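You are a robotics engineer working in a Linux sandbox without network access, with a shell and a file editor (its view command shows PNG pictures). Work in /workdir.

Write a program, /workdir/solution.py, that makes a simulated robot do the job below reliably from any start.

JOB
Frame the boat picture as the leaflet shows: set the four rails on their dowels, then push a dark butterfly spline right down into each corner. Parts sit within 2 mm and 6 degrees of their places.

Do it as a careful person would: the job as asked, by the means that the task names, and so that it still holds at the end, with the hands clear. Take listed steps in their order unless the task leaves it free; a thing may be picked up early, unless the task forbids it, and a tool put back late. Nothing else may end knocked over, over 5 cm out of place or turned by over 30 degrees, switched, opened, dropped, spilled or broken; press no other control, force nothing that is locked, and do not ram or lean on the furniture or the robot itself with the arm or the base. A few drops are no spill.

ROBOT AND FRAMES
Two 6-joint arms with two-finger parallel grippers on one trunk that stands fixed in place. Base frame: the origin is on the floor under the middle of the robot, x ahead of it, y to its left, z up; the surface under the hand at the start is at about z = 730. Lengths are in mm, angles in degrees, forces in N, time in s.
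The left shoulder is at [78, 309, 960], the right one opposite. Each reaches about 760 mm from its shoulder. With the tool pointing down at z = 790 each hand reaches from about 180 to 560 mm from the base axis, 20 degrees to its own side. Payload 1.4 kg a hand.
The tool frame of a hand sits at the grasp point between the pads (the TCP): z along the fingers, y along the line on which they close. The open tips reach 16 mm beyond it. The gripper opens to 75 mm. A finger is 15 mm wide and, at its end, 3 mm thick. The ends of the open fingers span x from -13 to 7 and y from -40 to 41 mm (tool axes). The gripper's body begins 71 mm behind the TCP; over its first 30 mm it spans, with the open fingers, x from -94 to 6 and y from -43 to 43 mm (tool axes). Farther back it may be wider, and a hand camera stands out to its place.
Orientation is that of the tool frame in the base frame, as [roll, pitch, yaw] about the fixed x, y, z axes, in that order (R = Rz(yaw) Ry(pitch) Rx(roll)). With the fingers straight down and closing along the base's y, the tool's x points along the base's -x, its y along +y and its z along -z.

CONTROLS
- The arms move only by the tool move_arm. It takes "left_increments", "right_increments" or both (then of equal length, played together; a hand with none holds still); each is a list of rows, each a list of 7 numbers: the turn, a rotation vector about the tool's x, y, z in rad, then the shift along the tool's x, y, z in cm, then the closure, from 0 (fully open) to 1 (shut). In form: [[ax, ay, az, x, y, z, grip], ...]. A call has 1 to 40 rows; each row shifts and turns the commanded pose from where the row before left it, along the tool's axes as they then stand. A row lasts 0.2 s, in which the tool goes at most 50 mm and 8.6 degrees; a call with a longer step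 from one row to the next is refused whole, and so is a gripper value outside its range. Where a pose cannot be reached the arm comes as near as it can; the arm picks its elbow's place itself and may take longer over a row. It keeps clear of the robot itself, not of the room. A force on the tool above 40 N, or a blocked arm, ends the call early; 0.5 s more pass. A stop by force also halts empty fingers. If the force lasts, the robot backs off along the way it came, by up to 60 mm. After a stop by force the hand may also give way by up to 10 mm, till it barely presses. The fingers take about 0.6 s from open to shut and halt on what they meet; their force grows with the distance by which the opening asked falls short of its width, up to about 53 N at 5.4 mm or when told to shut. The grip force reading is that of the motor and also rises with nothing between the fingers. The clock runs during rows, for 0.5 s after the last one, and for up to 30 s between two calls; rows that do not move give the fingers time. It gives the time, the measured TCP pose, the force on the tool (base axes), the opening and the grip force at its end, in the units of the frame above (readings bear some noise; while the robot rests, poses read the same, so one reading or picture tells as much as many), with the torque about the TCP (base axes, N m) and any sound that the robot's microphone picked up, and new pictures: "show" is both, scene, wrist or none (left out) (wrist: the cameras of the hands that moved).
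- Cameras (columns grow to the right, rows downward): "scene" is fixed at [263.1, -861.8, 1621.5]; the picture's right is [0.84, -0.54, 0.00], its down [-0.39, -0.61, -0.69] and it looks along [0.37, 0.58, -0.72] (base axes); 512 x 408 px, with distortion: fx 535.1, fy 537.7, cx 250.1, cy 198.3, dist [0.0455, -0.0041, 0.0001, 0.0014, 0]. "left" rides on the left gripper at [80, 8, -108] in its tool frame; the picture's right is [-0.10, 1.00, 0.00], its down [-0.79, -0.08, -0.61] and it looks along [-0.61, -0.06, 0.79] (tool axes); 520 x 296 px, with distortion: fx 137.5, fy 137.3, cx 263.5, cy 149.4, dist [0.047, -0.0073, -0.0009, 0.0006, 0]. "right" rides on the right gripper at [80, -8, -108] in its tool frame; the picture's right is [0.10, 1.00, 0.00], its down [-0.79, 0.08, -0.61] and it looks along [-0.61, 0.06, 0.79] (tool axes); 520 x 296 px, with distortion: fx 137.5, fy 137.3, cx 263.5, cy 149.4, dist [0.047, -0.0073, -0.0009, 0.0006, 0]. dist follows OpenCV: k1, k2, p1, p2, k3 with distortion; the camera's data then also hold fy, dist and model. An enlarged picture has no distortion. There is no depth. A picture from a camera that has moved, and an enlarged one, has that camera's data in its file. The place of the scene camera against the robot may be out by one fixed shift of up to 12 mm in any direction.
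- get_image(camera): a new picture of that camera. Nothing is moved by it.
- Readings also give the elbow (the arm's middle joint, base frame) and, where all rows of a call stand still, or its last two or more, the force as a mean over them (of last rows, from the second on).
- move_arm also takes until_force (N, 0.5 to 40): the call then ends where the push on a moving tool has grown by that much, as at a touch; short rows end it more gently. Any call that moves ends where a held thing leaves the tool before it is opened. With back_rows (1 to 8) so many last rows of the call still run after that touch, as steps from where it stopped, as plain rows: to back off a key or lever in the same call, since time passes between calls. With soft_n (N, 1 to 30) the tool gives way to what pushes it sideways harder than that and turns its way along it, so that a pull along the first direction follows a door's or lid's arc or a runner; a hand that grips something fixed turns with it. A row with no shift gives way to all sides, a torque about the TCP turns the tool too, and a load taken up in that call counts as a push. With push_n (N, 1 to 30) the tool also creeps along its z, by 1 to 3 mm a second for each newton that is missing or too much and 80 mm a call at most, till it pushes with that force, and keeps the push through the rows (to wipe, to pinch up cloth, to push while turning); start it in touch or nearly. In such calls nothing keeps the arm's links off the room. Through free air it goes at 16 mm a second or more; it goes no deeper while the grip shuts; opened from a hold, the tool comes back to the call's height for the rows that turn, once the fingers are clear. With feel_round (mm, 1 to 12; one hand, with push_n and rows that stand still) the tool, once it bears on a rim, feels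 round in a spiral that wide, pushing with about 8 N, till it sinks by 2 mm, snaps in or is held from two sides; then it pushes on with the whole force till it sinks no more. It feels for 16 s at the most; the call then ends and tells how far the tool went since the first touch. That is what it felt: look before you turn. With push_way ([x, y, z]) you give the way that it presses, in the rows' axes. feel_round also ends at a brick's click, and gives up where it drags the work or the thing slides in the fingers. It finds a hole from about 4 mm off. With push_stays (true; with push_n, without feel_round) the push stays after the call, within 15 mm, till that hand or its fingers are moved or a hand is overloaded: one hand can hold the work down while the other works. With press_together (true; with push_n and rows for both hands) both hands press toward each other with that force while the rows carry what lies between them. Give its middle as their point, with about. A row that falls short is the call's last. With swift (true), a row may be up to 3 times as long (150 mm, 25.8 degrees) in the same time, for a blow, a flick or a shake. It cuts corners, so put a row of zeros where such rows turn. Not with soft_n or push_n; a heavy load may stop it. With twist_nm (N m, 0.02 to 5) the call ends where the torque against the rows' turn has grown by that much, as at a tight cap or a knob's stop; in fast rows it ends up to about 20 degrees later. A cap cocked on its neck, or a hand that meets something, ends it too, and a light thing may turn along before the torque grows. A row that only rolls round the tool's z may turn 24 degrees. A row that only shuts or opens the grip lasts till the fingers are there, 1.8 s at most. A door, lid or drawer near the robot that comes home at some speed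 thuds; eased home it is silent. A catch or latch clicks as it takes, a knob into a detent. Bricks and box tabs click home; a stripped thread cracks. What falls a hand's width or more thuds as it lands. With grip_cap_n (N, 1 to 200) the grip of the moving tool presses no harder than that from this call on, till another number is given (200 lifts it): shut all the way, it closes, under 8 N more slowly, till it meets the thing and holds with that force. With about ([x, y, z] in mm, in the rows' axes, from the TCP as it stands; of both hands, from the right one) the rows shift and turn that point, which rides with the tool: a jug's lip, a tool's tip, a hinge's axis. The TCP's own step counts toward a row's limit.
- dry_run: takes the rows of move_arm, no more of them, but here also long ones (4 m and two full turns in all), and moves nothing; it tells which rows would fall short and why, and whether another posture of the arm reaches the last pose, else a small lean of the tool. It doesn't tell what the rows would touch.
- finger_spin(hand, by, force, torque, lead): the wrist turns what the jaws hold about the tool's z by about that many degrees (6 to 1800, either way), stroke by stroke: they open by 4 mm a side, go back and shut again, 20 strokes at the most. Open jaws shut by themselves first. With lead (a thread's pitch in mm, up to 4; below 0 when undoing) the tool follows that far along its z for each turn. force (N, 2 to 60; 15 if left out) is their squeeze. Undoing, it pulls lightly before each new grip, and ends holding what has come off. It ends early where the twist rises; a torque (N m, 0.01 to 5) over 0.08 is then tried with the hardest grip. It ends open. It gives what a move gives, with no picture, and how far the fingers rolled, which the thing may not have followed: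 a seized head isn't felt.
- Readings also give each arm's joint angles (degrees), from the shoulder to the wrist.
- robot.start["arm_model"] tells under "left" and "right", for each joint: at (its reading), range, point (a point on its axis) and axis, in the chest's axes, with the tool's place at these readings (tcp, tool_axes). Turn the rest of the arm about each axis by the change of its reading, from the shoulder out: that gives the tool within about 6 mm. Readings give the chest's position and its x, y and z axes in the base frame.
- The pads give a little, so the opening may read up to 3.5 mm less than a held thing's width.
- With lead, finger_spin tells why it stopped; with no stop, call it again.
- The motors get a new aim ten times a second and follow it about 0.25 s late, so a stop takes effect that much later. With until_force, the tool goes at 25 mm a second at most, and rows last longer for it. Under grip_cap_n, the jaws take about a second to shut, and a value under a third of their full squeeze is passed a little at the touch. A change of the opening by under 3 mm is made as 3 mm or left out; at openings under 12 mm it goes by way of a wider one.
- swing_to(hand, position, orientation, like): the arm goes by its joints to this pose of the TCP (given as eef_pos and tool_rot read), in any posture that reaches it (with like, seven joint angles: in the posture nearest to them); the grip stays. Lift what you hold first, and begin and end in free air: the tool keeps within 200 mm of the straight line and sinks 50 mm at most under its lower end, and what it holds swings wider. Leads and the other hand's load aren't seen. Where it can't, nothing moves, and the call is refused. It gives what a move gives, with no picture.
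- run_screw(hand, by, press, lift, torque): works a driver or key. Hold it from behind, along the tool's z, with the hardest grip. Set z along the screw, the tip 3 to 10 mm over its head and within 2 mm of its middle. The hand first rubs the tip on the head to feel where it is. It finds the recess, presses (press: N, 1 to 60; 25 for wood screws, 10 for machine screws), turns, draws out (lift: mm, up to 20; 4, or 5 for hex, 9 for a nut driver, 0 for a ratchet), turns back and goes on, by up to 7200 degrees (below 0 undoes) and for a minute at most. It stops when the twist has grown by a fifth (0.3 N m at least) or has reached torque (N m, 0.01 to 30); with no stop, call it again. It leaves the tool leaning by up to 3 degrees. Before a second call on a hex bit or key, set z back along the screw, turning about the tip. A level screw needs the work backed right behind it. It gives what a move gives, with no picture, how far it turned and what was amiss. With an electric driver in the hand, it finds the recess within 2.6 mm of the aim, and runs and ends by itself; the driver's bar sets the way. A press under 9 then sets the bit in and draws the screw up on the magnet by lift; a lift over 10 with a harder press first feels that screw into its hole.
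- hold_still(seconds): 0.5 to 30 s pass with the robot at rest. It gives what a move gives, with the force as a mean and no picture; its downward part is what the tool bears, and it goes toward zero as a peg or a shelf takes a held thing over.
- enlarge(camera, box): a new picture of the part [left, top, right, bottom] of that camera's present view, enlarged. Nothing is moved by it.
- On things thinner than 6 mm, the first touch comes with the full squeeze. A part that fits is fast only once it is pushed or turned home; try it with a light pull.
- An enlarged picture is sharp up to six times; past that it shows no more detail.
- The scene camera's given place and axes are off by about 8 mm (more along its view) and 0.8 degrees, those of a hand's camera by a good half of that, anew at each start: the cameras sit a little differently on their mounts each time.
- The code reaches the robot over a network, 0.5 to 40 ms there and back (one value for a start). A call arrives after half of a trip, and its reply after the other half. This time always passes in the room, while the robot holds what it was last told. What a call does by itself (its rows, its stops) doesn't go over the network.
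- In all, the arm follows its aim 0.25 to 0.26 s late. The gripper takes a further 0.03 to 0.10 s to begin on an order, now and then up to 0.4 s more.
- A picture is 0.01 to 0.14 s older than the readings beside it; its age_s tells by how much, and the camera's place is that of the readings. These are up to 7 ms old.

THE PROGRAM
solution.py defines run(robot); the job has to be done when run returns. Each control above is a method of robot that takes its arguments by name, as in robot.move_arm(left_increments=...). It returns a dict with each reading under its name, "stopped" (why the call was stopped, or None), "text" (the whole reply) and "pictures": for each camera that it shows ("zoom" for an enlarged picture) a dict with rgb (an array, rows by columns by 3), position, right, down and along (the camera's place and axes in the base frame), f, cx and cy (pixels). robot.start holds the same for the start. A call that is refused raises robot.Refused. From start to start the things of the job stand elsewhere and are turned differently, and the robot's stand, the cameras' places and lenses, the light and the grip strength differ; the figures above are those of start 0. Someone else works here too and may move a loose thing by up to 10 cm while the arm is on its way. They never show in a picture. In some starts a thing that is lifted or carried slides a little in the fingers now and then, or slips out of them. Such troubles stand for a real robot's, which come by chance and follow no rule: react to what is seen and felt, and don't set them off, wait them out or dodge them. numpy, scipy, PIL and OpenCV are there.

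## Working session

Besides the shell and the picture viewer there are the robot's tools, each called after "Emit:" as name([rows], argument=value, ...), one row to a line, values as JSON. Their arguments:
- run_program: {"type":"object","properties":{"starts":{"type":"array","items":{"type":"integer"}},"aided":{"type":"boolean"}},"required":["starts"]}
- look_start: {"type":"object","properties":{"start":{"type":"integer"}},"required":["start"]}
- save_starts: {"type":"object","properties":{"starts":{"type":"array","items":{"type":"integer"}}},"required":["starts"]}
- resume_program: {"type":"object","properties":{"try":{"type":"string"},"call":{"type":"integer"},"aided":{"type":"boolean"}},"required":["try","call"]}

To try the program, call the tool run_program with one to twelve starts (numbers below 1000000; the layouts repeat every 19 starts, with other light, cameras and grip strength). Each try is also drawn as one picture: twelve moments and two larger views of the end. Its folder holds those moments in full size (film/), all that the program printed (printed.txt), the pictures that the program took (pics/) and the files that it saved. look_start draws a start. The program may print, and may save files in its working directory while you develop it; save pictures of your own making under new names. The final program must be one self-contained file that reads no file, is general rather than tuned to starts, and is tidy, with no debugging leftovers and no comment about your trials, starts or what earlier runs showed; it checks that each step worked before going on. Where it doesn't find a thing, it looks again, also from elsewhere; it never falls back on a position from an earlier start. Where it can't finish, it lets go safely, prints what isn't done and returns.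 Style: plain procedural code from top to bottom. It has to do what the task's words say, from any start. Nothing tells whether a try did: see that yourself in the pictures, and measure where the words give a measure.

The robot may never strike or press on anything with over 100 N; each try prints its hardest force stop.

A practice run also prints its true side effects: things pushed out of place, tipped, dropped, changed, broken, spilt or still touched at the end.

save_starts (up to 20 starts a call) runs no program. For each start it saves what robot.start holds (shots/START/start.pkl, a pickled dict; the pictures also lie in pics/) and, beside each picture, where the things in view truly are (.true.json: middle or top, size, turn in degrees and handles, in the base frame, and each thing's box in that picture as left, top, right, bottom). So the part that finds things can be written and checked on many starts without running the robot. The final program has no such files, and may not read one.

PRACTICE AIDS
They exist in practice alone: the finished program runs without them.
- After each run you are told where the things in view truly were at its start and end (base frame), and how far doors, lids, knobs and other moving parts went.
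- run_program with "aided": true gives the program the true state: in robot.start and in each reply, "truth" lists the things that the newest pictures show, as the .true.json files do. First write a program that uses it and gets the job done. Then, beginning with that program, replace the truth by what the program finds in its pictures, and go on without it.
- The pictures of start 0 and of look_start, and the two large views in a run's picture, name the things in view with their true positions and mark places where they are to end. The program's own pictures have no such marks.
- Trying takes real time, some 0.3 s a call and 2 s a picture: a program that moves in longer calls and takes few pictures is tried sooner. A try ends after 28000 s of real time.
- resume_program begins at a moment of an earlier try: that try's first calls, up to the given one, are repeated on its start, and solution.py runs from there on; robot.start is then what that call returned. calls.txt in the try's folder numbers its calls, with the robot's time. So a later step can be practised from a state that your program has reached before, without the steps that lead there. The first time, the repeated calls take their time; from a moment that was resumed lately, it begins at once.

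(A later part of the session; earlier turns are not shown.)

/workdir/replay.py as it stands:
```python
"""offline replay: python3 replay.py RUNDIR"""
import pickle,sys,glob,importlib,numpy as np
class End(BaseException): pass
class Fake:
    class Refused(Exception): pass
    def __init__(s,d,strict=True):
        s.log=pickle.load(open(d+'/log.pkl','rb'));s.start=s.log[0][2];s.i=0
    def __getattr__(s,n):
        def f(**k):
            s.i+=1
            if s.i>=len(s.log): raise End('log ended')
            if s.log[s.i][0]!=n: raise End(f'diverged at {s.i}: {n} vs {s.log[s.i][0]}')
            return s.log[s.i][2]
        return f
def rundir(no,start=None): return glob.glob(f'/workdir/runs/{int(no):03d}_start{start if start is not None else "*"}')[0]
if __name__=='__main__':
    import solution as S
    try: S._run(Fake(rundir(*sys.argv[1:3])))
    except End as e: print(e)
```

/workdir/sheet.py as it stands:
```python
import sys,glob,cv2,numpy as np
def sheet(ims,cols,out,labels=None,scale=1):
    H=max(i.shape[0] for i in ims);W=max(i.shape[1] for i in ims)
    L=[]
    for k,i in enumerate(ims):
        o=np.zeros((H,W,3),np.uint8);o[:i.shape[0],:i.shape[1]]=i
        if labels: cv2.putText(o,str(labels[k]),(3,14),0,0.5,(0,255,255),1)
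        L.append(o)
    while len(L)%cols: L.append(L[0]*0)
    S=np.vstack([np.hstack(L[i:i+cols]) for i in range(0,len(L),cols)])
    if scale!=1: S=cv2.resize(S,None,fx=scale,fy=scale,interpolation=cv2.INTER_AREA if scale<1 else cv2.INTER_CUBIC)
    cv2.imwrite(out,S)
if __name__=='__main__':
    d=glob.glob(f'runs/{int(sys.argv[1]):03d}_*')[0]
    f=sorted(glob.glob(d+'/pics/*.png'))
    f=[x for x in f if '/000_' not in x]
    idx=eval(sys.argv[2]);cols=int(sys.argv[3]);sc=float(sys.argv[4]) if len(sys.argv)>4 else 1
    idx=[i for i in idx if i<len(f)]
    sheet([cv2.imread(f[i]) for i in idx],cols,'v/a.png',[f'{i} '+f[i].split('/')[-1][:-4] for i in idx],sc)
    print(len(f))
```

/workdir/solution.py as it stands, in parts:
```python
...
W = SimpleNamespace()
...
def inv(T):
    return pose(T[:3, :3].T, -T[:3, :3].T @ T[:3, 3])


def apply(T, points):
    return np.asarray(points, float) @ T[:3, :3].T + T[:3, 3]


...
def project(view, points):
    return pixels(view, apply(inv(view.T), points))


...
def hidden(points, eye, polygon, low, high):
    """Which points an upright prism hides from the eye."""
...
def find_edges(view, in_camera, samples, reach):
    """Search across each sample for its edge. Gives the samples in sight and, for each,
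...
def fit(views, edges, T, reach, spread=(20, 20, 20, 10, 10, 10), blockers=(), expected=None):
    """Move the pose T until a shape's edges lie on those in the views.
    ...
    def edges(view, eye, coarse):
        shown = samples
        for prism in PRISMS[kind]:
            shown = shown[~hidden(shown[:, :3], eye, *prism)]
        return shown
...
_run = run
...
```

```bash
cd /workdir; grep -v settle runs/010_start4/notes.txt | cut -c1-190
```

```text
11 fingers left 0.97
22 fingers right 0.98
29     picture 0.89 667 [-0.9, 1.2, -0.6, -0.5, 0.2, -1.1]
29   sighting left 0.04 [611.8, 85.8] 6.85
31     picture 0.91 806 [-0.5, 0.5, -1.3, 0.3, 1.2, -0.8]
31   sighting left 5.19 [613.0, 91.1] 9.29
33     picture 0.92 688 [-0.5, -0.0, -0.6, -0.1, -0.3, 1.2]
33   sighting left 0.81 [611.3, 92.6] 9.71
35     picture 0.91 758 [-1.2, -1.6, -1.0, 0.0, -0.1, 1.8]
35   sighting left 3.84 [611.7, 93.0] 9.74
37     picture 0.86 700 [0.9, -0.6, 0.6, -0.2, -0.1, -2.1]
37   sighting left 1.3 [611.8, 93.3] 9.78
39     picture 0.92 710 [-1.9, -0.5, 0.2, -0.2, 0.1, 1.8]
39   sighting left 0.63 [612.1, 93.5] 9.83
41     picture 0.88 737 [-0.1, -1.8, 0.3, -0.3, 0.2, 1.6]
41   sighting left 4.39 [612.1, 93.3] 9.82
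44     picture 0.92 732 [-10.7, 0.5, 8.8, 2.4, 0.1, -2.7]
44   sighting right 2.25 [611.3, 86.7] 9.53
46     picture 0.92 773 [0.0, -3.1, 2.6, 0.4, -0.3, -2.3]
46   sighting right 2.42 [610.9, 86.6] 9.37
48     picture 0.6 510 [9.1, 3.7, -7.4, -2.5, -2.3, -1.2]
49     picture 0.67 572 [9.7, 2.8, -8.0, -2.2, -2.1, -0.9]
51     picture 0.92 761 [-1.1, -1.2, 1.0, 0.1, -0.2, 1.2]
51   sighting right 3.85 [610.5, 86.5] 9.33
53     picture 0.91 726 [-0.4, -1.5, 1.5, 0.1, -0.2, 1.5]
53   sighting right 1.51 [610.4, 86.6] 9.33
55     picture 0.88 743 [-0.7, -0.0, 1.3, 0.3, -0.0, 0.9]
55   sighting right 4.57 [610.5, 86.5] 9.35
57     picture 0.95 744 [-0.8, 0.2, -1.1, -0.3, 0.1, -2.4]
57   sighting right 3.0 [610.6, 86.8] 9.38
86 survey [['short', 508.0, 64.0, 743.0, 0.77], ['spline', 473.0, -271.0, 747.0, 0], ['spline', 350.0, -121.0, 747.0, 0], ['short', 547.0, -231.0, 743.0, 0.99], ['long', 624.0, -235.0, 744.0
86 tow left 12 45.22 [-251.3, -110.6, 0.0] [-96.0, -33.0, 4.2] 1 ((362.6367940930451-30.48585325262293j), 0.09020904143168583, 21.89416075075559)
89   refit spline [1.0, 216, [352.8, -120.3, 743.2], [2.6, 0.5, -3.8, 1.2, -0.2, 105.5]]
89 pick right spline [352.8, -120.3, 743.2] 0.0 38.0 [0.0, -2.5, -16.0, -0.0, -0.0, -90.0]
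92   refit spline [0.91, 225, [353.6, -119.8, 741.3], [0.3, -0.8, -2.0, 0.4, 0.2, -0.3]]
99   shut 21.1 22.0 [-0.2, 0.7, -0.5] [3.7, 2.9, 0.7]
101     in hand 0.9 0.9 126 [-0.1, 0.3, 0.2, 0.4, 0.0, 0.6]
103     in hand 0.94 0.94 132 [0.0, -0.0, -0.0, -0.0, -0.1, 0.0]
104 set down [340.0, -475.0, 742.0] 0.19
111 tow left 12 40.22 [-251.3, -110.6, 0.0] [-96.0, -33.0, 4.2] 0 ((362.6367940930451-30.48585325262293j), 0.09020904143168583, 21.89416075075559)
115     picture 0.9 638 [1.4, 1.3, 0.8, -0.1, -0.0, 0.3]
124   shut 5.6 6 [-1.9, 1.1, -1.7] [-2.9, 1.8, -0.1]
124       slide [-115.3, -50.8, 0.0] 2.75 [-2.9, 1.8, -0.1] 5.6
125       slide [-99.5, -43.6, -0.6] 2.23 [3.3, -0.3, -0.7] 5.6
126       slide [-78.7, -35.7, -0.4] 2.27 [10.4, -4.4, -0.3] 5.6
127       slide [-59.9, -26.9, -0.4] 2.33 [8.2, -3.5, -0.3] 5.6
128       slide [-40.2, -16.8, -0.3] 2.48 [8.6, -3.9, 0.6] 5.6
129       slide [-19.8, -9.4, 0.2] 2.33 [8.9, -2.9, 0.4] 5.6
130       slide [0.7, 0.0, -0.5] 2.4 [6.9, -4.1, 0.0] 5.6
139     picture 0.91 688 [1.9, 1.7, 1.1, 0.4, -0.6, 4.0]
139   sighting left 4.02 [490.6, 49.6] 15.96
141 tow left 0 18.99 [-137.4, -51.5, 0.0] [-96.0, -33.0, 4.2] 0 ((362.47391183472973-18.124283528724725j), 0.09411556063880415, 13.831329327693425)
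144     picture 0.9 665 [0.2, -1.3, -0.6, -0.1, 0.3, 0.1]
154   shut 5.3 6 [2.1, -1.8, 1.2] [-0.9, 0.3, 1.3]
154       slide [-137.4, -51.5, 0.0] 2.44 [-0.9, 0.3, 1.3] 5.3
155       slide [-128.6, -47.5, -0.1] 3.89 [10.8, -3.2, 2.9] 5.6
156       slide [-106.5, -42.2, -0.1] 3.8 [9.7, -2.0, 3.6] 5.3
157       slide [-88.1, -34.4, 0.1] 4.4 [9.9, -2.1, 5.4] 5.6
158       slide [-67.5, -26.4, -0.2] 4.55 [8.7, -1.3, 3.6] 5.6
159       slide [-48.9, -18.0, -0.3] 4.45 [8.6, -2.5, 5.5] 5.6
160       slide [-28.4, -9.9, -0.1] 4.67 [9.1, -1.8, 6.1] 5.6
161       slide [-8.6, -3.2, -0.3] 5.17 [9.1, -1.6, 6.4] 5.3
162       slide [-1.1, -0.5, -0.2] 5.5 [9.5, -1.2, 6.4] 5.6
167     picture 0.91 632 [2.2, 0.8, 1.5, 0.3, 0.4, 0.2]
167   sighting left 6.13 [358.0, -0.2] 16.34
169 tow left 0 8.63 [21.2, 1.5, 0.0] [96.0, 33.0, 4.2] 0 ((374.1114504454388+9.200365580100552j), 0.19299031002862377, 6.354809948983416)
172     picture 0.96 645 [3.5, -0.8, -0.4, 0.2, 0.1, 0.3]
180   shut 5.3 6 [1.4, -0.6, 3.5] [-3.2, 2.6, 2.3]
180       slide [21.2, 1.5, 0.0] 2.81 [-3.2, 2.6, 2.3] 5.3
181       slide [11.8, 1.0, -0.0] 3.63 [1.0, -3.4, 5.9] 5.6
182       slide [-0.2, 0.3, -0.1] 3.78 [-11.8, 3.8, 0.7] 5.6
187     picture 0.91 617 [2.2, 0.6, 0.7, 0.2, 0.3, 2.3]
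187   sighting left 2.74 [376.1, 5.1] 14.35
191     picture 0.92 634 [0.3, -1.8, -0.1, 0.4, 0.5, -1.8]
191   sighting left 5.88 [376.4, 4.3] 14.21
193     picture 0.89 726 [-0.3, -0.1, -1.7, 0.2, 0.2, 2.3]
193   sighting left 7.78 [377.5, 3.4] 14.16
195     picture 0.9 608 [1.4, -1.7, 0.2, 0.2, 0.6, -1.7]
195   sighting left 9.37 [377.5, 3.7] 14.17
197     picture 0.92 607 [2.3, -1.0, 0.1, 0.3, 0.0, 2.1]
197   sighting left 1.91 [377.3, 3.5] 14.16
200     picture 0.95 697 [-0.0, 1.9, -0.2, 0.0, 0.6, 2.2]
200   sighting right 6.56 [377.1, 3.1] 14.1
202     picture 0.93 672 [0.1, 1.7, -0.3, -0.1, 0.9, -1.7]
202   sighting right 17.81 [377.1, 3.5] 14.09
204     picture 0.92 798 [0.7, -0.6, -0.6, -0.1, 0.2, -2.0]
204   sighting right 7.3 [377.0, 4.0] 14.07
206     picture 0.95 676 [2.3, 0.7, -1.2, -0.2, 0.6, -1.9]
206   sighting right 8.83 [377.1, 3.8] 14.09
210   refit long [0.98, 301, [628.7, 379.6, 745.9], [1.0, -1.7, 0.3, -0.4, 0.6, -0.1]]
210 pick left long [628.7, 379.6, 745.9] 17.4 38.0 [-9.5, -2.1, -14.7, -10.0, -0.0, -0.0]
214   refit long [0.99, 323, [628.3, 379.1, 746.1], [-0.5, 0.4, 0.2, -0.5, 0.1, 0.0]]
225   shut 27.0 28.0 [3.0, 0.7, 3.2] [-10.2, 0.1, 0.5]
228     in hand 0.76 1.0 151 [1.1, 1.0, 4.8, -11.1, -0.1, 0.5]
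231     in hand 0.96 0.96 146 [-0.4, -0.0, -3.2, 0.4, 3.9, -0.5]
232 set down [280.0, 400.0, 737.0] 0.06
242   refit long [0.99, 430, [280.3, 397.6, 738.0], [1.0, -0.3, 0.2, 1.3, 0.2, -0.3]]
242 pick left long [280.3, 397.6, 738.0] 0.0 44.0 [-2.5, -0.0, -12.7, -0.0, -0.0, -0.0]
246   refit long [1.0, 270, [280.6, 396.6, 737.2], [1.0, 0.3, -0.8, -0.4, -0.2, 0.0]]
251   shut 27.0 28.0 [0.2, 0.0, 0.1] [0.8, 0.0, 3.1]
254     in hand 0.94 0.94 165 [-0.8, 0.1, 0.3, 0.0, 0.2, -0.1]
254 put in long 0
256     picture 0.92 477 [0.1, 0.1, -0.6, 0.3, 0.2, 0.1]
258     in hand 0.99 0.99 177 [0.0, 0.0, -0.2, 0.9, -0.2, 0.1]
261     in hand 0.96 0.96 169 [-0.0, -0.0, 0.0, -0.1, -0.0, -0.0]
261     picture 0.97 201 [0.9, 0.9, 0.3, 0.2, 0.1, 0.2]
261    line up 3.19 26.15 26.36 [-2.2, 1.9, 26.3, 0.8, -0.1, -0.4]
264     in hand 0.96 0.96 169 [-0.0, -0.0, 0.0, -0.0, 0.0, 0.0]
264     picture 0.98 193 [0.1, -0.0, -0.4, 0.2, 0.2, 0.0]
264    line up 0.79 19.93 20.28 [-0.7, 0.3, 20.1, 0.1, -0.2, 0.0]
267     in hand 0.95 0.95 168 [0.0, 0.0, -0.0, 0.0, -0.0, -0.0]
267     picture 0.96 173 [0.1, -0.1, -0.1, 0.2, 0.2, -0.1]
267    line up 1.24 16.07 16.44 [-1.2, 0.2, 16.3, 0.1, 0.2, 0.2]
270     in hand 0.94 0.94 166 [0.0, -0.0, -0.0, -0.0, -0.0, -0.0]
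270     picture 0.96 180 [-0.2, -0.0, -0.1, 0.1, 0.2, 0.0]
270    line up 0.41 16.4 16.75 [-0.1, -0.1, 16.6, -0.1, 0.2, 0.3]
270    lower [-0.1, -0.1, 16.6, -0.1, 0.2, 0.3] [0.5, -0.2, -1.0] [-3.8, 1.3, 1.2]
270    lower [-0.1, -0.1, 16.6, -0.1, 0.2, 0.3] [0.5, -0.2, -1.0] [-3.8, 1.3, 1.2]
271    lower [0.3, 0.6, 9.4, -0.2, 0.1, 0.4] [0.3, -0.9, -2.4] [-0.9, 0.3, 1.8]
271    lower [0.3, 0.6, 9.4, -0.2, 0.1, 0.4] [0.3, -0.9, -2.4] [-0.9, 0.3, 1.8]
271    lower [0.3, 0.6, 9.4, -0.2, 0.1, 0.4] [0.3, -0.9, -2.4] [-0.9, 0.3, 1.8]
272    lower [-0.3, 0.5, 0.0, -0.1, 0.3, 0.3] [0.7, -0.6, -2.9] [-1.3, 0.9, 5.1]
272    lower [-0.3, 0.5, 0.0, -0.1, 0.3, 0.3] [0.7, -0.6, -2.9] [-1.3, 0.9, 5.1]
272    lower [-0.3, 0.5, 0.0, -0.1, 0.3, 0.3] [0.7, -0.6, -2.9] [-1.3, 0.9, 5.1]
275     picture 0.81 527 [-0.4, -0.3, 0.8, 0.1, 0.3, -0.2]
275     picture 0.73 474 [1.8, -0.5, 0.7, 0.2, 0.3, -1.8]
277     picture 0.93 167 [-0.4, 0.3, -1.2, 0.2, 0.3, 0.0]
277 inspect long 0 0.97 267 [0.31, -0.23, 0.03] [-0.0, 0.1, -0.1, -0.1, -0.1, 0.3]
281   refit long [0.99, 304, [625.5, -237.4, 745.2], [2.4, 1.2, 1.0, -0.0, -0.6, -0.5]]
281 pick right long [625.5, -237.4, 745.2] 28.5 38.0 [70.1, 2.1, -14.7, 10.0, -0.3, 0.0]
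285   refit long [1.0, 328, [624.9, -234.2, 744.7], [-3.2, -0.4, -0.4, 0.2, 0.2, 0.2]]
292   refit long [0.99, 302, [625.7, -236.1, 746.5], [1.9, 0.6, 1.8, 0.1, -0.1, -0.3]]
292 pick right long [625.7, -236.1, 746.5] 15.0 44.0 [-2.5, 2.1, -14.7, 0.2, 15.7, -179.3]
296   refit long [0.98, 334, [625.0, -238.6, 744.7], [2.5, -0.8, -1.8, -0.1, -0.3, -0.2]]
304   refit long [0.99, 313, [625.5, -234.5, 746.3], [-4.1, 0.8, 1.6, 0.1, 0.2, 0.5]]
304 pick right long [625.5, -234.5, 746.3] 15.0 44.0 [-2.4, 2.1, -14.7, 0.4, 15.7, -179.3]
308   refit long [0.79, 269, [626.4, -239.1, 743.9], [4.7, 0.5, -2.4, 2.9, -1.2, -0.7]]
316   shut 27.3 28.0 [-2.5, 1.0, -0.9] [9.8, 0.4, 2.0]
319     in hand 0.97 0.97 212 [-0.9, -0.7, 2.9, 6.9, 0.7, -0.0]
322     in hand 0.95 0.95 173 [0.1, 0.1, -2.1, 1.3, -0.1, 0.0]
323 set down [280.0, -375.0, 737.7] 3.09
333   refit long [0.98, 401, [280.2, -374.0, 737.4], [-0.6, -0.1, -0.6, 1.7, -1.1, 0.4]]
333 pick right long [280.2, -374.0, 737.4] 0.0 44.0 [2.7, 0.0, -12.7, -0.0, -0.9, 0.0]
337   refit long [0.95, 256, [281.8, -373.0, 736.4], [-1.4, 1.2, -0.9, 3.7, 0.3, -0.0]]
342   shut 27.0 28.0 [-0.4, -0.5, -0.6] [3.4, 0.4, 1.3]
345     in hand 0.99 0.99 177 [0.6, 0.1, 0.4, 0.1, 0.0, -0.2]
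345 put in long 1
347     picture 0.75 366 [-0.5, -2.7, -2.1, -0.1, 0.3, -0.0]
347     picture 0.44 208 [-0.6, -4.5, 5.9, 0.5, 4.5, -1.7]
349     in hand 0.96 0.96 171 [-0.0, 0.0, -0.1, 0.2, 0.1, -0.0]
352     in hand 0.98 0.98 178 [-0.0, 0.0, 0.0, 0.4, -0.1, 0.0]
352     picture 0.91 219 [1.0, 0.6, -0.1, -0.2, -0.1, -0.1]
352    line up 2.92 27.18 27.95 [2.6, -1.1, 27.6, 0.4, -0.4, 0.1]
355     in hand 0.96 0.96 175 [0.0, 0.0, 0.0, 0.1, 0.0, 0.0]
355     picture 0.88 196 [0.3, -0.1, -0.3, -0.1, 0.1, -0.0]
355    line up 0.98 21.26 21.29 [-0.4, 0.7, 21.3, 0.5, -0.0, -0.2]
358     in hand 0.95 0.95 172 [-0.0, 0.0, -0.0, 0.4, 0.0, 0.0]
358     picture 0.91 181 [-0.6, 0.8, 0.0, -0.1, 0.1, 0.1]
358    line up 1.06 17.09 17.1 [-0.3, 0.8, 17.1, 1.0, 0.0, -0.2]
361     in hand 0.97 0.97 176 [-0.0, -0.0, -0.0, 0.0, 0.0, -0.0]
361     picture 0.86 173 [0.6, -0.3, 0.4, 0.0, 0.1, -0.1]
361    line up 1.98 14.92 14.98 [0.4, 1.6, 14.9, 0.7, 0.0, -0.3]
364     in hand 0.95 0.95 173 [0.0, 0.0, 0.0, -0.1, -0.0, 0.0]
364     picture 0.88 183 [-0.2, 0.2, 0.3, -0.0, 0.1, 0.1]
364    line up 1.24 14.72 15.11 [0.6, 0.8, 14.9, -0.3, -0.2, -0.3]
367     in hand 0.96 0.96 175 [-0.0, -0.0, -0.0, -0.1, 0.0, -0.0]
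367     picture 0.9 177 [-0.6, 1.2, 0.2, 0.0, 0.1, 0.2]
367    line up 0.73 15.55 15.57 [-0.5, 0.4, 15.6, -0.5, -0.0, -0.2]
367    lower [-0.5, 0.4, 15.6, -0.5, -0.0, -0.2] [0.1, 0.3, 0.6] [-1.1, -0.9, -3.0]
367    lower [-0.5, 0.4, 15.6, -0.5, -0.0, -0.2] [0.1, 0.3, 0.6] [-1.1, -0.9, -3.0]
368    lower [0.3, 0.8, 12.0, -0.5, 0.2, -0.3] [0.8, 0.9, -3.4] [-0.1, -0.5, 2.2]
368    lower [0.3, 0.8, 12.0, -0.5, 0.2, -0.3] [0.8, 0.9, -3.4] [-0.1, -0.5, 2.2]
368    lower [0.3, 0.8, 12.0, -0.5, 0.2, -0.3] [0.8, 0.9, -3.4] [-0.1, -0.5, 2.2]
369    lower [0.3, 0.8, -0.3, -0.5, -0.0, -0.3] [0.7, 0.7, -3.5] [-0.4, -0.5, 2.7]
369    lower [0.3, 0.8, -0.3, -0.5, -0.0, -0.3] [0.7, 0.7, -3.5] [-0.4, -0.5, 2.7]
369    lower [0.3, 0.8, -0.3, -0.5, -0.0, -0.3] [0.7, 0.7, -3.5] [-0.4, -0.5, 2.7]
372     picture 0.6 362 [0.0, 2.3, 0.0, -0.0, 0.1, 0.0]
372     picture 0.6 373 [-1.7, -1.7, 9.7, -0.4, 5.4, -1.9]
374     picture 0.8 427 [-2.1, -0.2, -0.0, -0.1, 0.3, 0.1]
374     picture 0.52 271 [-3.2, -0.9, 5.0, 0.6, -9.0, -2.1]
376     picture 0.9 84 [0.0, 0.1, 0.0, 0.0, 0.3, 0.1]
378     picture 0.63 368 [1.1, 1.5, 0.1, -0.1, 0.3, -0.3]
378     picture 0.67 407 [1.1, 0.8, -1.5, -2.5, -0.7, 1.5]
380     picture 0.7 357 [-0.3, -1.2, -0.4, -0.1, 0.3, -0.2]
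380     picture 0.58 301 [-5.2, 0.5, 1.2, 1.2, -8.4, -0.9]
411 survey [['short', 508.0, 64.0, 743.0, 0.77], ['spline', 473.0, -271.0, 747.0, 0], ['short', 547.0, -231.0, 743.0, 0.99], ['spline', 476.0, 401.0, 747.0, 0], ['spline', 383.0, 315.0, 747.
411 tow left 0 28.02 [21.6, -47.9, 0.0] [-52.0, -77.0, 4.2] 0 ((372.28046908199116-39.29856684975063j), 0.526326625501047, 24.1392190485941)
414     picture 0.63 365 [3.1, -4.3, -0.2, 0.0, 0.2, -0.2]
414     picture 0.63 366 [-0.2, -0.0, -0.4, 0.0, 0.2, -2.0]
416     picture 0.61 365 [1.8, -2.4, 1.0, -0.2, -0.3, 1.9]
418     picture 0.62 403 [0.4, -1.6, 0.1, 1.6, -0.1, 2.2]
420     picture 0.8 308 [-1.5, -0.9, 7.9, -6.1, 2.2, 2.1]
420   sighting left 130.81 [377.1, 3.9] 14.1
422 tow left 0 35.8 [32.4, -51.7, 0.0] [-52.0, -77.0, 4.2] 0 ((377.0912662826884-39.09050531279905j), 0.6037532187701863, 23.807848946546528)
425     picture 0.63 364 [-0.2, -0.6, -0.1, 0.1, 0.2, 0.3]
425     picture 0.58 350 [0.6, -4.1, -0.1, 0.6, 0.1, -1.9]
427     picture 0.6 378 [0.5, -2.8, 2.1, -0.5, -0.4, 2.2]
429     picture 0.63 413 [-0.6, -0.7, 1.3, 1.6, -0.6, 1.8]
431     picture 0.81 314 [-1.7, 0.0, 8.6, -5.5, 2.5, 2.0]
431   sighting left 110.17 [377.7, 7.3] 13.78
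433 tow left 0 35.28 [32.8, -52.5, 0.0] [-52.0, -77.0, 4.2] 0 ((376.7860554733629-39.093991912867935j), 0.6070383110287599, 23.423406075516255)
436     picture 0.63 360 [-0.4, -1.6, 0.0, 0.1, 0.2, 0.3]
436     picture 0.57 337 [0.3, -3.6, -0.3, 0.4, 0.1, -2.1]
438     picture 0.61 370 [-2.3, -3.2, 1.0, -0.3, -0.4, 1.9]
440     picture 0.62 413 [-1.3, -1.5, 0.2, 1.6, -0.1, 2.1]
442     picture 0.83 317 [0.1, -2.0, 6.9, -6.0, 2.3, 2.1]
442   sighting left 112.04 [377.7, 7.8] 13.76
```

View /workdir/runs/010_start4/film.png

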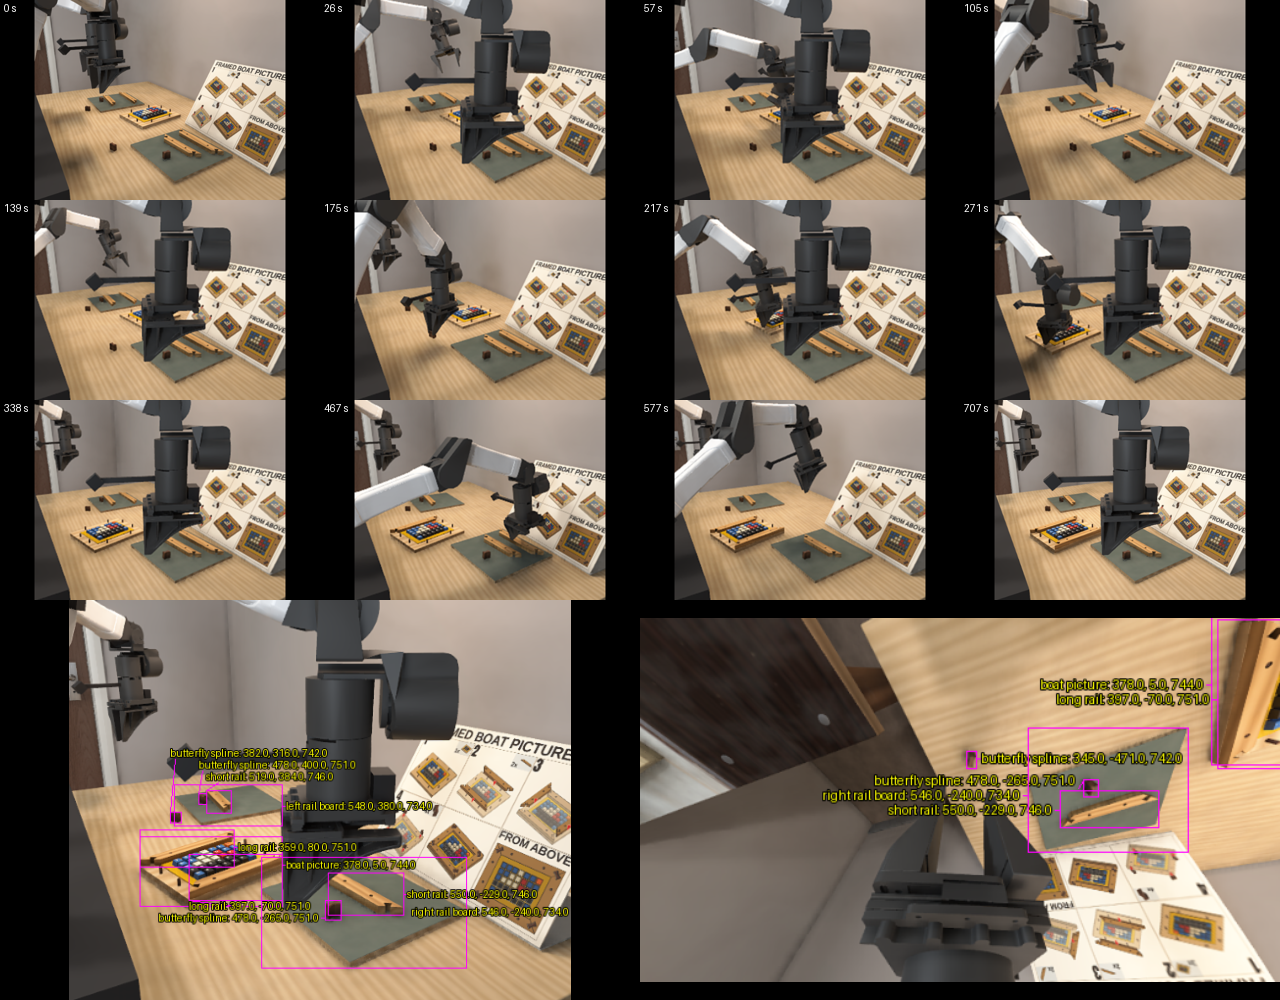

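```bash
cd /workdir; grep -E "settle|shut|pick|set down" runs/010_start4/notes.txt | cut -c1-150 | head -110
cat > rp.py <<'EOF'
"""replay a run, keeping every fit: from rp import *; F=go(no,start)"""
import solution as S, pickle, numpy as np, cv2, importlib.util, os
from replay import Fake, End, rundir
from sheet import sheet
def go(no,start=None,until=None,echo=False,own=True):
    global S
    d=rundir(no,start)
    f=f'/workdir/ver/{int(no):03d}.py'
    if own and os.path.exists(f):
        sp=importlib.util.spec_from_file_location('old',f);S=importlib.util.module_from_spec(sp);sp.loader.exec_module(S)
    r=Fake(d);F=[];fit=S.fit;S.ECHO=echo
    if until: r.log=r.log[:until+1]
    def spy(views,edges,T,reach,spread=(20,20,20,10,10,10),blockers=(),**k):
        res=fit(views,edges,T,reach,spread,blockers,**k)
        F.append(S.SimpleNamespace(call=r.i,views=views,edges=edges,T0=T,res=res,blockers=blockers,seated=set(S.W.seated),reach=reach,spread=spread));return res
    S.fit=spy
    try: S._run(r)
    except End as e: print(e)
    S.fit=fit
    return S,F
def show(f,sc=1.5,T=None):
    ims=[];T=f.res.T if T is None else T;S.W.seated=f.seated
    for view in f.views:
        im=cv2.resize(view.rgb[...,::-1],None,fx=sc,fy=sc,interpolation=cv2.INTER_CUBIC)
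        A=f.edges(view,S.apply(S.inv(T),view.T[:3,3]),False)
        for place,prism in f.blockers: A=A[~S.hidden(S.apply(S.inv(place)@T,A[:,:3]),S.apply(S.inv(place),view.T[:3,3]),*prism)]
        A,found,n,w=S.find_edges(view,S.inv(view.T)@T,A,2)
        u=S.project(view,S.apply(T,A[:,:3]));e=abs(((found-u)*n).sum(1))
        for p,k in zip(u,(e<1)&(w>0)): cv2.circle(im,tuple(int(x) for x in ((p+.5)*sc-.5)*8),9,(0,255,0) if k else (255,0,255),-1,cv2.LINE_AA,3)
        ims.append(im)
    return ims
def sheet_of(F,calls,cols=2,sc=1.5,pick=lambda f:True):
    ims=[];lab=[]
    for c in calls:
        fs=[f for f in F if f.call==c and pick(f)]
        for e in {id(f.edges) for f in fs}:
            f=max((f for f in fs if id(f.edges)==e),key=lambda f:f.res.score)
            for im in show(f,sc): ims.append(im);lab.append(f'{c} {f.res.score:.2f} {f.res.hits}')
    sheet(ims,cols,'v/a.png',lab)
EOF
mkdir -p ver; cp solution.py ver/010.py
python - <<'EOF'
from rp import *
S,F=go(10,4,until=377)
sheet_of(F,[347,372,361,48],pick=lambda f:f.edges is S.picture_edges)
EOF
```

```text
89 pick right spline [352.8, -120.3, 743.2] 0.0 38.0 [0.0, -2.5, -16.0, -0.0, -0.0, -90.0]
92       settle [-0.6, -1.6, 26.8] 1.03 [-0.7, -0.6, 27.0] [1.0, 0.3, 1.2]
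93       settle [0.4, 1.3, 4.7] 0.33 [-0.4, 2.1, 2.8] [-1.4, 0.3, 2.5]
94       settle [0.1, 0.5, 1.1] 0.38 [-0.8, 1.2, -1.4] [0.2, 1.1, 3.0]
94       settle [0.1, 0.5, 18.1] 0.38 [-0.8, 1.2, 15.6] [0.2, 1.1, 3.0]
95       settle [-0.2, 1.2, 1.9] 0.3 [-1.0, 1.5, -0.7] [-0.8, 0.5, 2.4]
96       settle [-0.7, -0.2, -0.8] 0.47 [-0.9, 0.4, -2.5] [-4.8, -1.7, 1.3]
97       settle [-0.2, 0.7, -0.8] 0.28 [-0.3, 0.5, -1.8] [-0.8, -0.3, 1.0]
98       settle [-0.1, 0.6, -0.5] 0.28 [-0.1, -0.1, -1.1] [-0.1, -0.4, -0.4]
99   shut 21.1 22.0 [-0.2, 0.7, -0.5] [3.7, 2.9, 0.7]
104 set down [340.0, -475.0, 742.0] 0.19
105       settle [-0.8, 0.3, 32.4] 0.73 [-0.0, 0.0, 32.0] [-3.5, 3.3, 1.0]
106       settle [0.5, -0.4, 4.3] 0.16 [1.9, 0.5, 2.8] [-0.8, -0.2, 2.3]
107       settle [0.9, -0.1, 0.2] 0.2 [1.6, 0.9, -1.1] [-0.7, 0.5, 2.2]
107       settle [0.9, -0.1, 9.2] 0.2 [1.6, 0.9, 7.9] [-0.7, 0.5, 2.2]
108       settle [-0.2, 1.0, 0.7] 0.22 [1.1, 1.3, -0.4] [-0.4, -0.1, 2.9]
115       settle [-1.4, -2.2, 22.6] 0.83 [-1.4, -1.1, 24.2] [4.9, -3.7, -0.3]
116       settle [-1.0, 1.0, 3.9] 0.42 [-0.3, 0.6, 3.8] [6.0, -2.5, 0.0]
117       settle [-0.9, -0.9, 2.8] 0.16 [0.5, -0.4, 0.3] [-8.9, 5.2, 0.8]
118       settle [0.1, -0.9, -0.7] 0.26 [1.3, 0.3, -2.3] [1.7, -1.6, 1.5]
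118       settle [0.1, -0.9, 16.3] 0.26 [1.3, 0.3, 14.7] [1.7, -1.6, 1.5]
119       settle [-0.1, -0.5, 3.5] 0.4 [1.2, 0.9, 0.0] [-1.0, 0.8, 1.6]
120       settle [2.5, -1.9, -0.9] 0.45 [1.2, 1.3, -3.1] [-9.5, 5.9, 1.3]
121       settle [-0.7, 0.3, -3.0] 0.35 [-1.0, 3.2, -2.2] [-5.3, 2.5, -0.2]
122       settle [-0.2, 0.6, -1.8] 0.28 [-0.4, 2.9, 0.5] [-2.0, 2.0, -1.0]
124   shut 5.6 6 [-1.9, 1.1, -1.7] [-2.9, 1.8, -0.1]
144       settle [0.6, 2.2, 29.2] 0.92 [-0.6, 1.3, 25.6] [-0.9, 0.8, 1.2]
145       settle [-0.7, 0.1, 1.8] 0.46 [-1.8, -1.4, -0.6] [-2.8, 3.8, 2.5]
146       settle [-1.0, 0.8, -2.8] 0.21 [-1.2, -1.5, -2.2] [4.7, -5.3, -0.9]
147       settle [2.4, -1.8, -0.2] 0.7 [-0.2, -2.2, 0.4] [-5.2, 3.6, 0.0]
148       settle [-0.1, -1.0, 0.7] 0.28 [-2.3, -0.4, 0.5] [-5.2, 4.0, 0.1]
148       settle [-0.1, -1.0, 17.7] 0.28 [-2.3, -0.4, 17.5] [-5.2, 4.0, 0.1]
149       settle [-2.3, 0.1, 4.2] 0.58 [-2.5, 0.1, 1.7] [-4.3, 4.1, 1.1]
150       settle [-2.4, 0.8, -2.0] 0.37 [-0.6, -0.1, -2.1] [5.9, -5.4, 0.3]
151       settle [2.4, -2.5, 1.6] 0.8 [1.6, -0.9, -0.3] [-6.8, 6.3, 1.4]
152       settle [-2.1, 1.0, -1.6] 0.15 [-0.5, 1.4, -1.7] [6.5, -6.2, 0.4]
154   shut 5.3 6 [2.1, -1.8, 1.2] [-0.9, 0.3, 1.3]
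172       settle [-4.5, -2.5, 27.5] 0.83 [-3.3, -0.6, 25.4] [-8.1, 4.3, 1.1]
173       settle [0.1, -2.0, 3.7] 0.35 [0.7, 1.0, 0.7] [0.6, -0.5, 2.5]
174       settle [1.2, -0.2, 0.7] 0.39 [0.7, 2.7, -2.6] [0.5, 0.2, 3.1]
174       settle [1.2, -0.2, 17.7] 0.39 [0.7, 2.7, 14.4] [0.5, 0.2, 3.1]
175       settle [0.0, 1.2, 1.6] 0.32 [-0.5, 2.7, -1.6] [0.7, -0.7, 2.0]
176       settle [1.6, -0.3, -1.2] 0.39 [-0.6, 1.6, -3.0] [-6.6, 4.1, 1.2]
177       settle [-0.7, 0.4, -2.1] 0.29 [-2.0, 2.0, -1.9] [2.5, -1.2, -0.1]
178       settle [-0.7, 0.6, -1.7] 0.31 [-1.3, 1.6, -0.0] [2.6, -1.8, -1.2]
180   shut 5.3 6 [1.4, -0.6, 3.5] [-3.2, 2.6, 2.3]
210 pick left long [628.7, 379.6, 745.9] 17.4 38.0 [-9.5, -2.1, -14.7, -10.0, -0.0, -0.0]
214       settle [-0.5, 1.0, 25.5] 0.48 [0.4, 0.5, 24.8] [-8.5, -1.1, 0.8]
215       settle [0.5, -1.3, 4.7] 0.31 [0.7, -0.9, 1.9] [-0.6, 0.4, 2.2]
216       settle [-2.3, -0.7, -4.1] 0.73 [0.3, 0.1, -2.4] [7.4, 0.9, 0.3]
217       settle [-0.5, -0.3, -3.0] 0.21 [2.3, 0.7, 1.3] [10.6, 0.5, -2.1]
218       settle [3.7, 0.3, 1.6] 0.89 [2.7, 1.1, 4.0] [9.2, -0.4, -1.6]
219       settle [-2.8, -0.2, 16.0] 0.48 [-0.6, 1.0, 19.6] [-0.3, -0.4, -1.6]
220       settle [0.2, -0.1, 6.9] 0.33 [1.9, 0.7, 5.2] [-10.2, -0.8, 0.7]
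221       settle [-0.2, -0.8, -1.3] 0.32 [1.8, 0.6, -1.0] [-4.5, -0.4, -0.8]
222       settle [-0.1, -0.8, -1.3] 0.29 [2.0, 1.3, 0.2] [-4.6, -0.3, -0.5]
223       settle [1.0, -0.4, -0.0] 0.25 [2.1, 2.0, 1.4] [-5.1, 0.2, 0.4]
225   shut 27.0 28.0 [3.0, 0.7, 3.2] [-10.2, 0.1, 0.5]
232 set down [280.0, 400.0, 737.0] 0.06
233       settle [1.1, 0.8, 32.1] 0.86 [-0.0, 0.0, 32.0] [-3.2, -2.7, 0.7]
234       settle [-1.5, -1.9, 4.9] 0.59 [-0.7, -1.9, 3.3] [-0.3, -0.9, 2.1]
235       settle [-0.5, -0.8, -0.1] 0.37 [0.9, -0.4, -1.1] [-1.7, -2.1, 0.9]
235       settle [-0.5, -0.8, 8.9] 0.37 [0.9, -0.4, 7.9] [-1.7, -2.1, 0.9]
236       settle [0.5, 0.1, 1.3] 0.36 [1.6, 0.0, -0.1] [-0.8, -0.3, 1.7]
242 pick left long [280.3, 397.6, 738.0] 0.0 44.0 [-2.5, -0.0, -12.7, -0.0, -0.0, -0.0]
246       settle [-1.6, -1.2, 27.3] 0.69 [-0.3, 1.0, 25.8] [-0.2, 1.1, 2.0]
247       settle [0.1, -0.6, 2.4] 0.3 [1.2, 1.5, 1.4] [-0.5, -0.2, 2.5]
248       settle [0.3, -0.3, 0.3] 0.25 [1.2, 2.0, -0.7] [0.5, -0.1, 2.3]
248       settle [0.3, -0.3, 17.3] 0.25 [1.2, 2.0, 16.3] [0.5, -0.1, 2.3]
249       settle [0.3, -0.8, 1.0] 0.33 [0.9, 2.1, 0.8] [-3.2, 0.2, 1.6]
250       settle [0.3, -0.4, 0.0] 0.27 [0.7, 2.8, -0.1] [-2.3, -0.5, 2.8]
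251   shut 27.0 28.0 [0.2, 0.0, 0.1] [0.8, 0.0, 3.1]
281 pick right long [625.5, -237.4, 745.2] 28.5 38.0 [70.1, 2.1, -14.7, 10.0, -0.3, 0.0]
285       settle [-1.1, -4.7, 27.6] 1.18 [0.3, -3.2, 25.5] [2.3, 0.1, 0.9]
286       settle [0.1, 0.2, 4.5] 0.36 [1.5, 2.3, 0.8] [-9.2, -0.7, 1.1]
287       settle [-2.2, 0.4, -6.0] 0.43 [1.4, 2.4, -3.2] [12.3, 0.3, -2.0]
292 pick right long [625.7, -236.1, 746.5] 15.0 44.0 [-2.5, 2.1, -14.7, 0.2, 15.7, -179.3]
296       settle [-1.0, 0.8, 29.9] 0.71 [0.6, 2.5, 26.8] [2.8, -0.2, 1.1]
297       settle [0.3, 0.3, 4.7] 0.18 [1.7, 3.1, -0.2] [-1.2, 0.0, 2.4]
298       settle [-0.8, 0.2, -1.4] 0.4 [1.4, 3.1, -4.4] [2.2, -0.2, 0.8]
299       settle [-1.5, 0.7, -5.2] 0.41 [2.2, 2.9, -3.2] [10.7, 0.8, -1.5]
304 pick right long [625.5, -234.5, 746.3] 15.0 44.0 [-2.4, 2.1, -14.7, 0.4, 15.7, -179.3]
308       settle [-3.8, 2.5, 26.2] 1.18 [-0.9, 4.6, 27.4] [-3.2, 0.2, -0.2]
309       settle [0.4, 0.7, 4.8] 0.09 [2.8, 3.6, 3.8] [-5.4, -0.6, -0.2]
310       settle [0.1, 1.0, -0.2] 0.1 [2.4, 3.1, -0.6] [5.0, -0.5, 1.0]
310       settle [0.1, 1.0, 16.8] 0.1 [2.4, 3.1, 16.4] [5.0, -0.5, 1.0]
311       settle [0.7, 1.4, 4.7] 0.24 [2.5, 3.0, 1.3] [-8.7, -0.2, 2.3]
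312       settle [1.2, 0.6, 1.1] 0.43 [1.9, 2.0, -3.0] [0.5, 0.8, 0.8]
313       settle [-0.0, 1.0, -1.0] 0.49 [0.9, 1.5, -4.0] [9.8, 0.1, 2.8]
314       settle [3.3, 1.2, 1.3] 0.49 [0.9, 0.5, -3.1] [-11.0, -0.4, 1.9]
316   shut 27.3 28.0 [-2.5, 1.0, -0.9] [9.8, 0.4, 2.0]
323 set down [280.0, -375.0, 737.7] 3.09
324       settle [-2.1, -0.5, 31.6] 0.89 [0.0, -0.0, 32.0] [1.8, -0.2, -1.2]
325       settle [0.3, 0.3, 4.5] 0.36 [2.9, 1.5, 3.6] [-0.8, 0.1, 1.2]
326       settle [0.5, 1.0, 0.3] 0.47 [2.7, 1.4, -0.5] [-2.2, 1.3, 1.2]
326       settle [0.5, 1.0, 9.3] 0.47 [2.7, 1.4, 8.5] [-2.2, 1.3, 1.2]
327       settle [0.8, 0.5, 1.0] 0.36 [2.5, 0.8, 0.1] [1.1, 0.2, 2.3]
333 pick right long [280.2, -374.0, 737.4] 0.0 44.0 [2.7, 0.0, -12.7, -0.0, -0.9, 0.0]
337       settle [-2.4, 1.0, 28.0] 0.73 [-1.6, -1.0, 26.0] [-0.2, -0.7, 1.7]
338       settle [-0.5, 0.8, 3.2] 0.36 [0.9, -1.1, 0.8] [-1.4, 0.1, 1.6]
339       settle [0.5, 0.3, 0.4] 0.19 [1.4, -1.7, -2.0] [-1.6, 0.0, 2.1]
339       settle [0.5, 0.3, 17.4] 0.19 [1.4, -1.7, 15.0] [-1.6, 0.0, 2.1]
340       settle [0.8, 0.2, 2.1] 0.49 [1.2, -1.6, -0.7] [-0.4, -0.8, 3.2]
341       settle [0.5, 0.1, -0.5] 0.32 [0.5, -1.8, -2.6] [-2.0, -0.5, 1.4]
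342   shut 27.0 28.0 [-0.4, -0.5, -0.6] [3.4, 0.4, 1.3]
log ended
```

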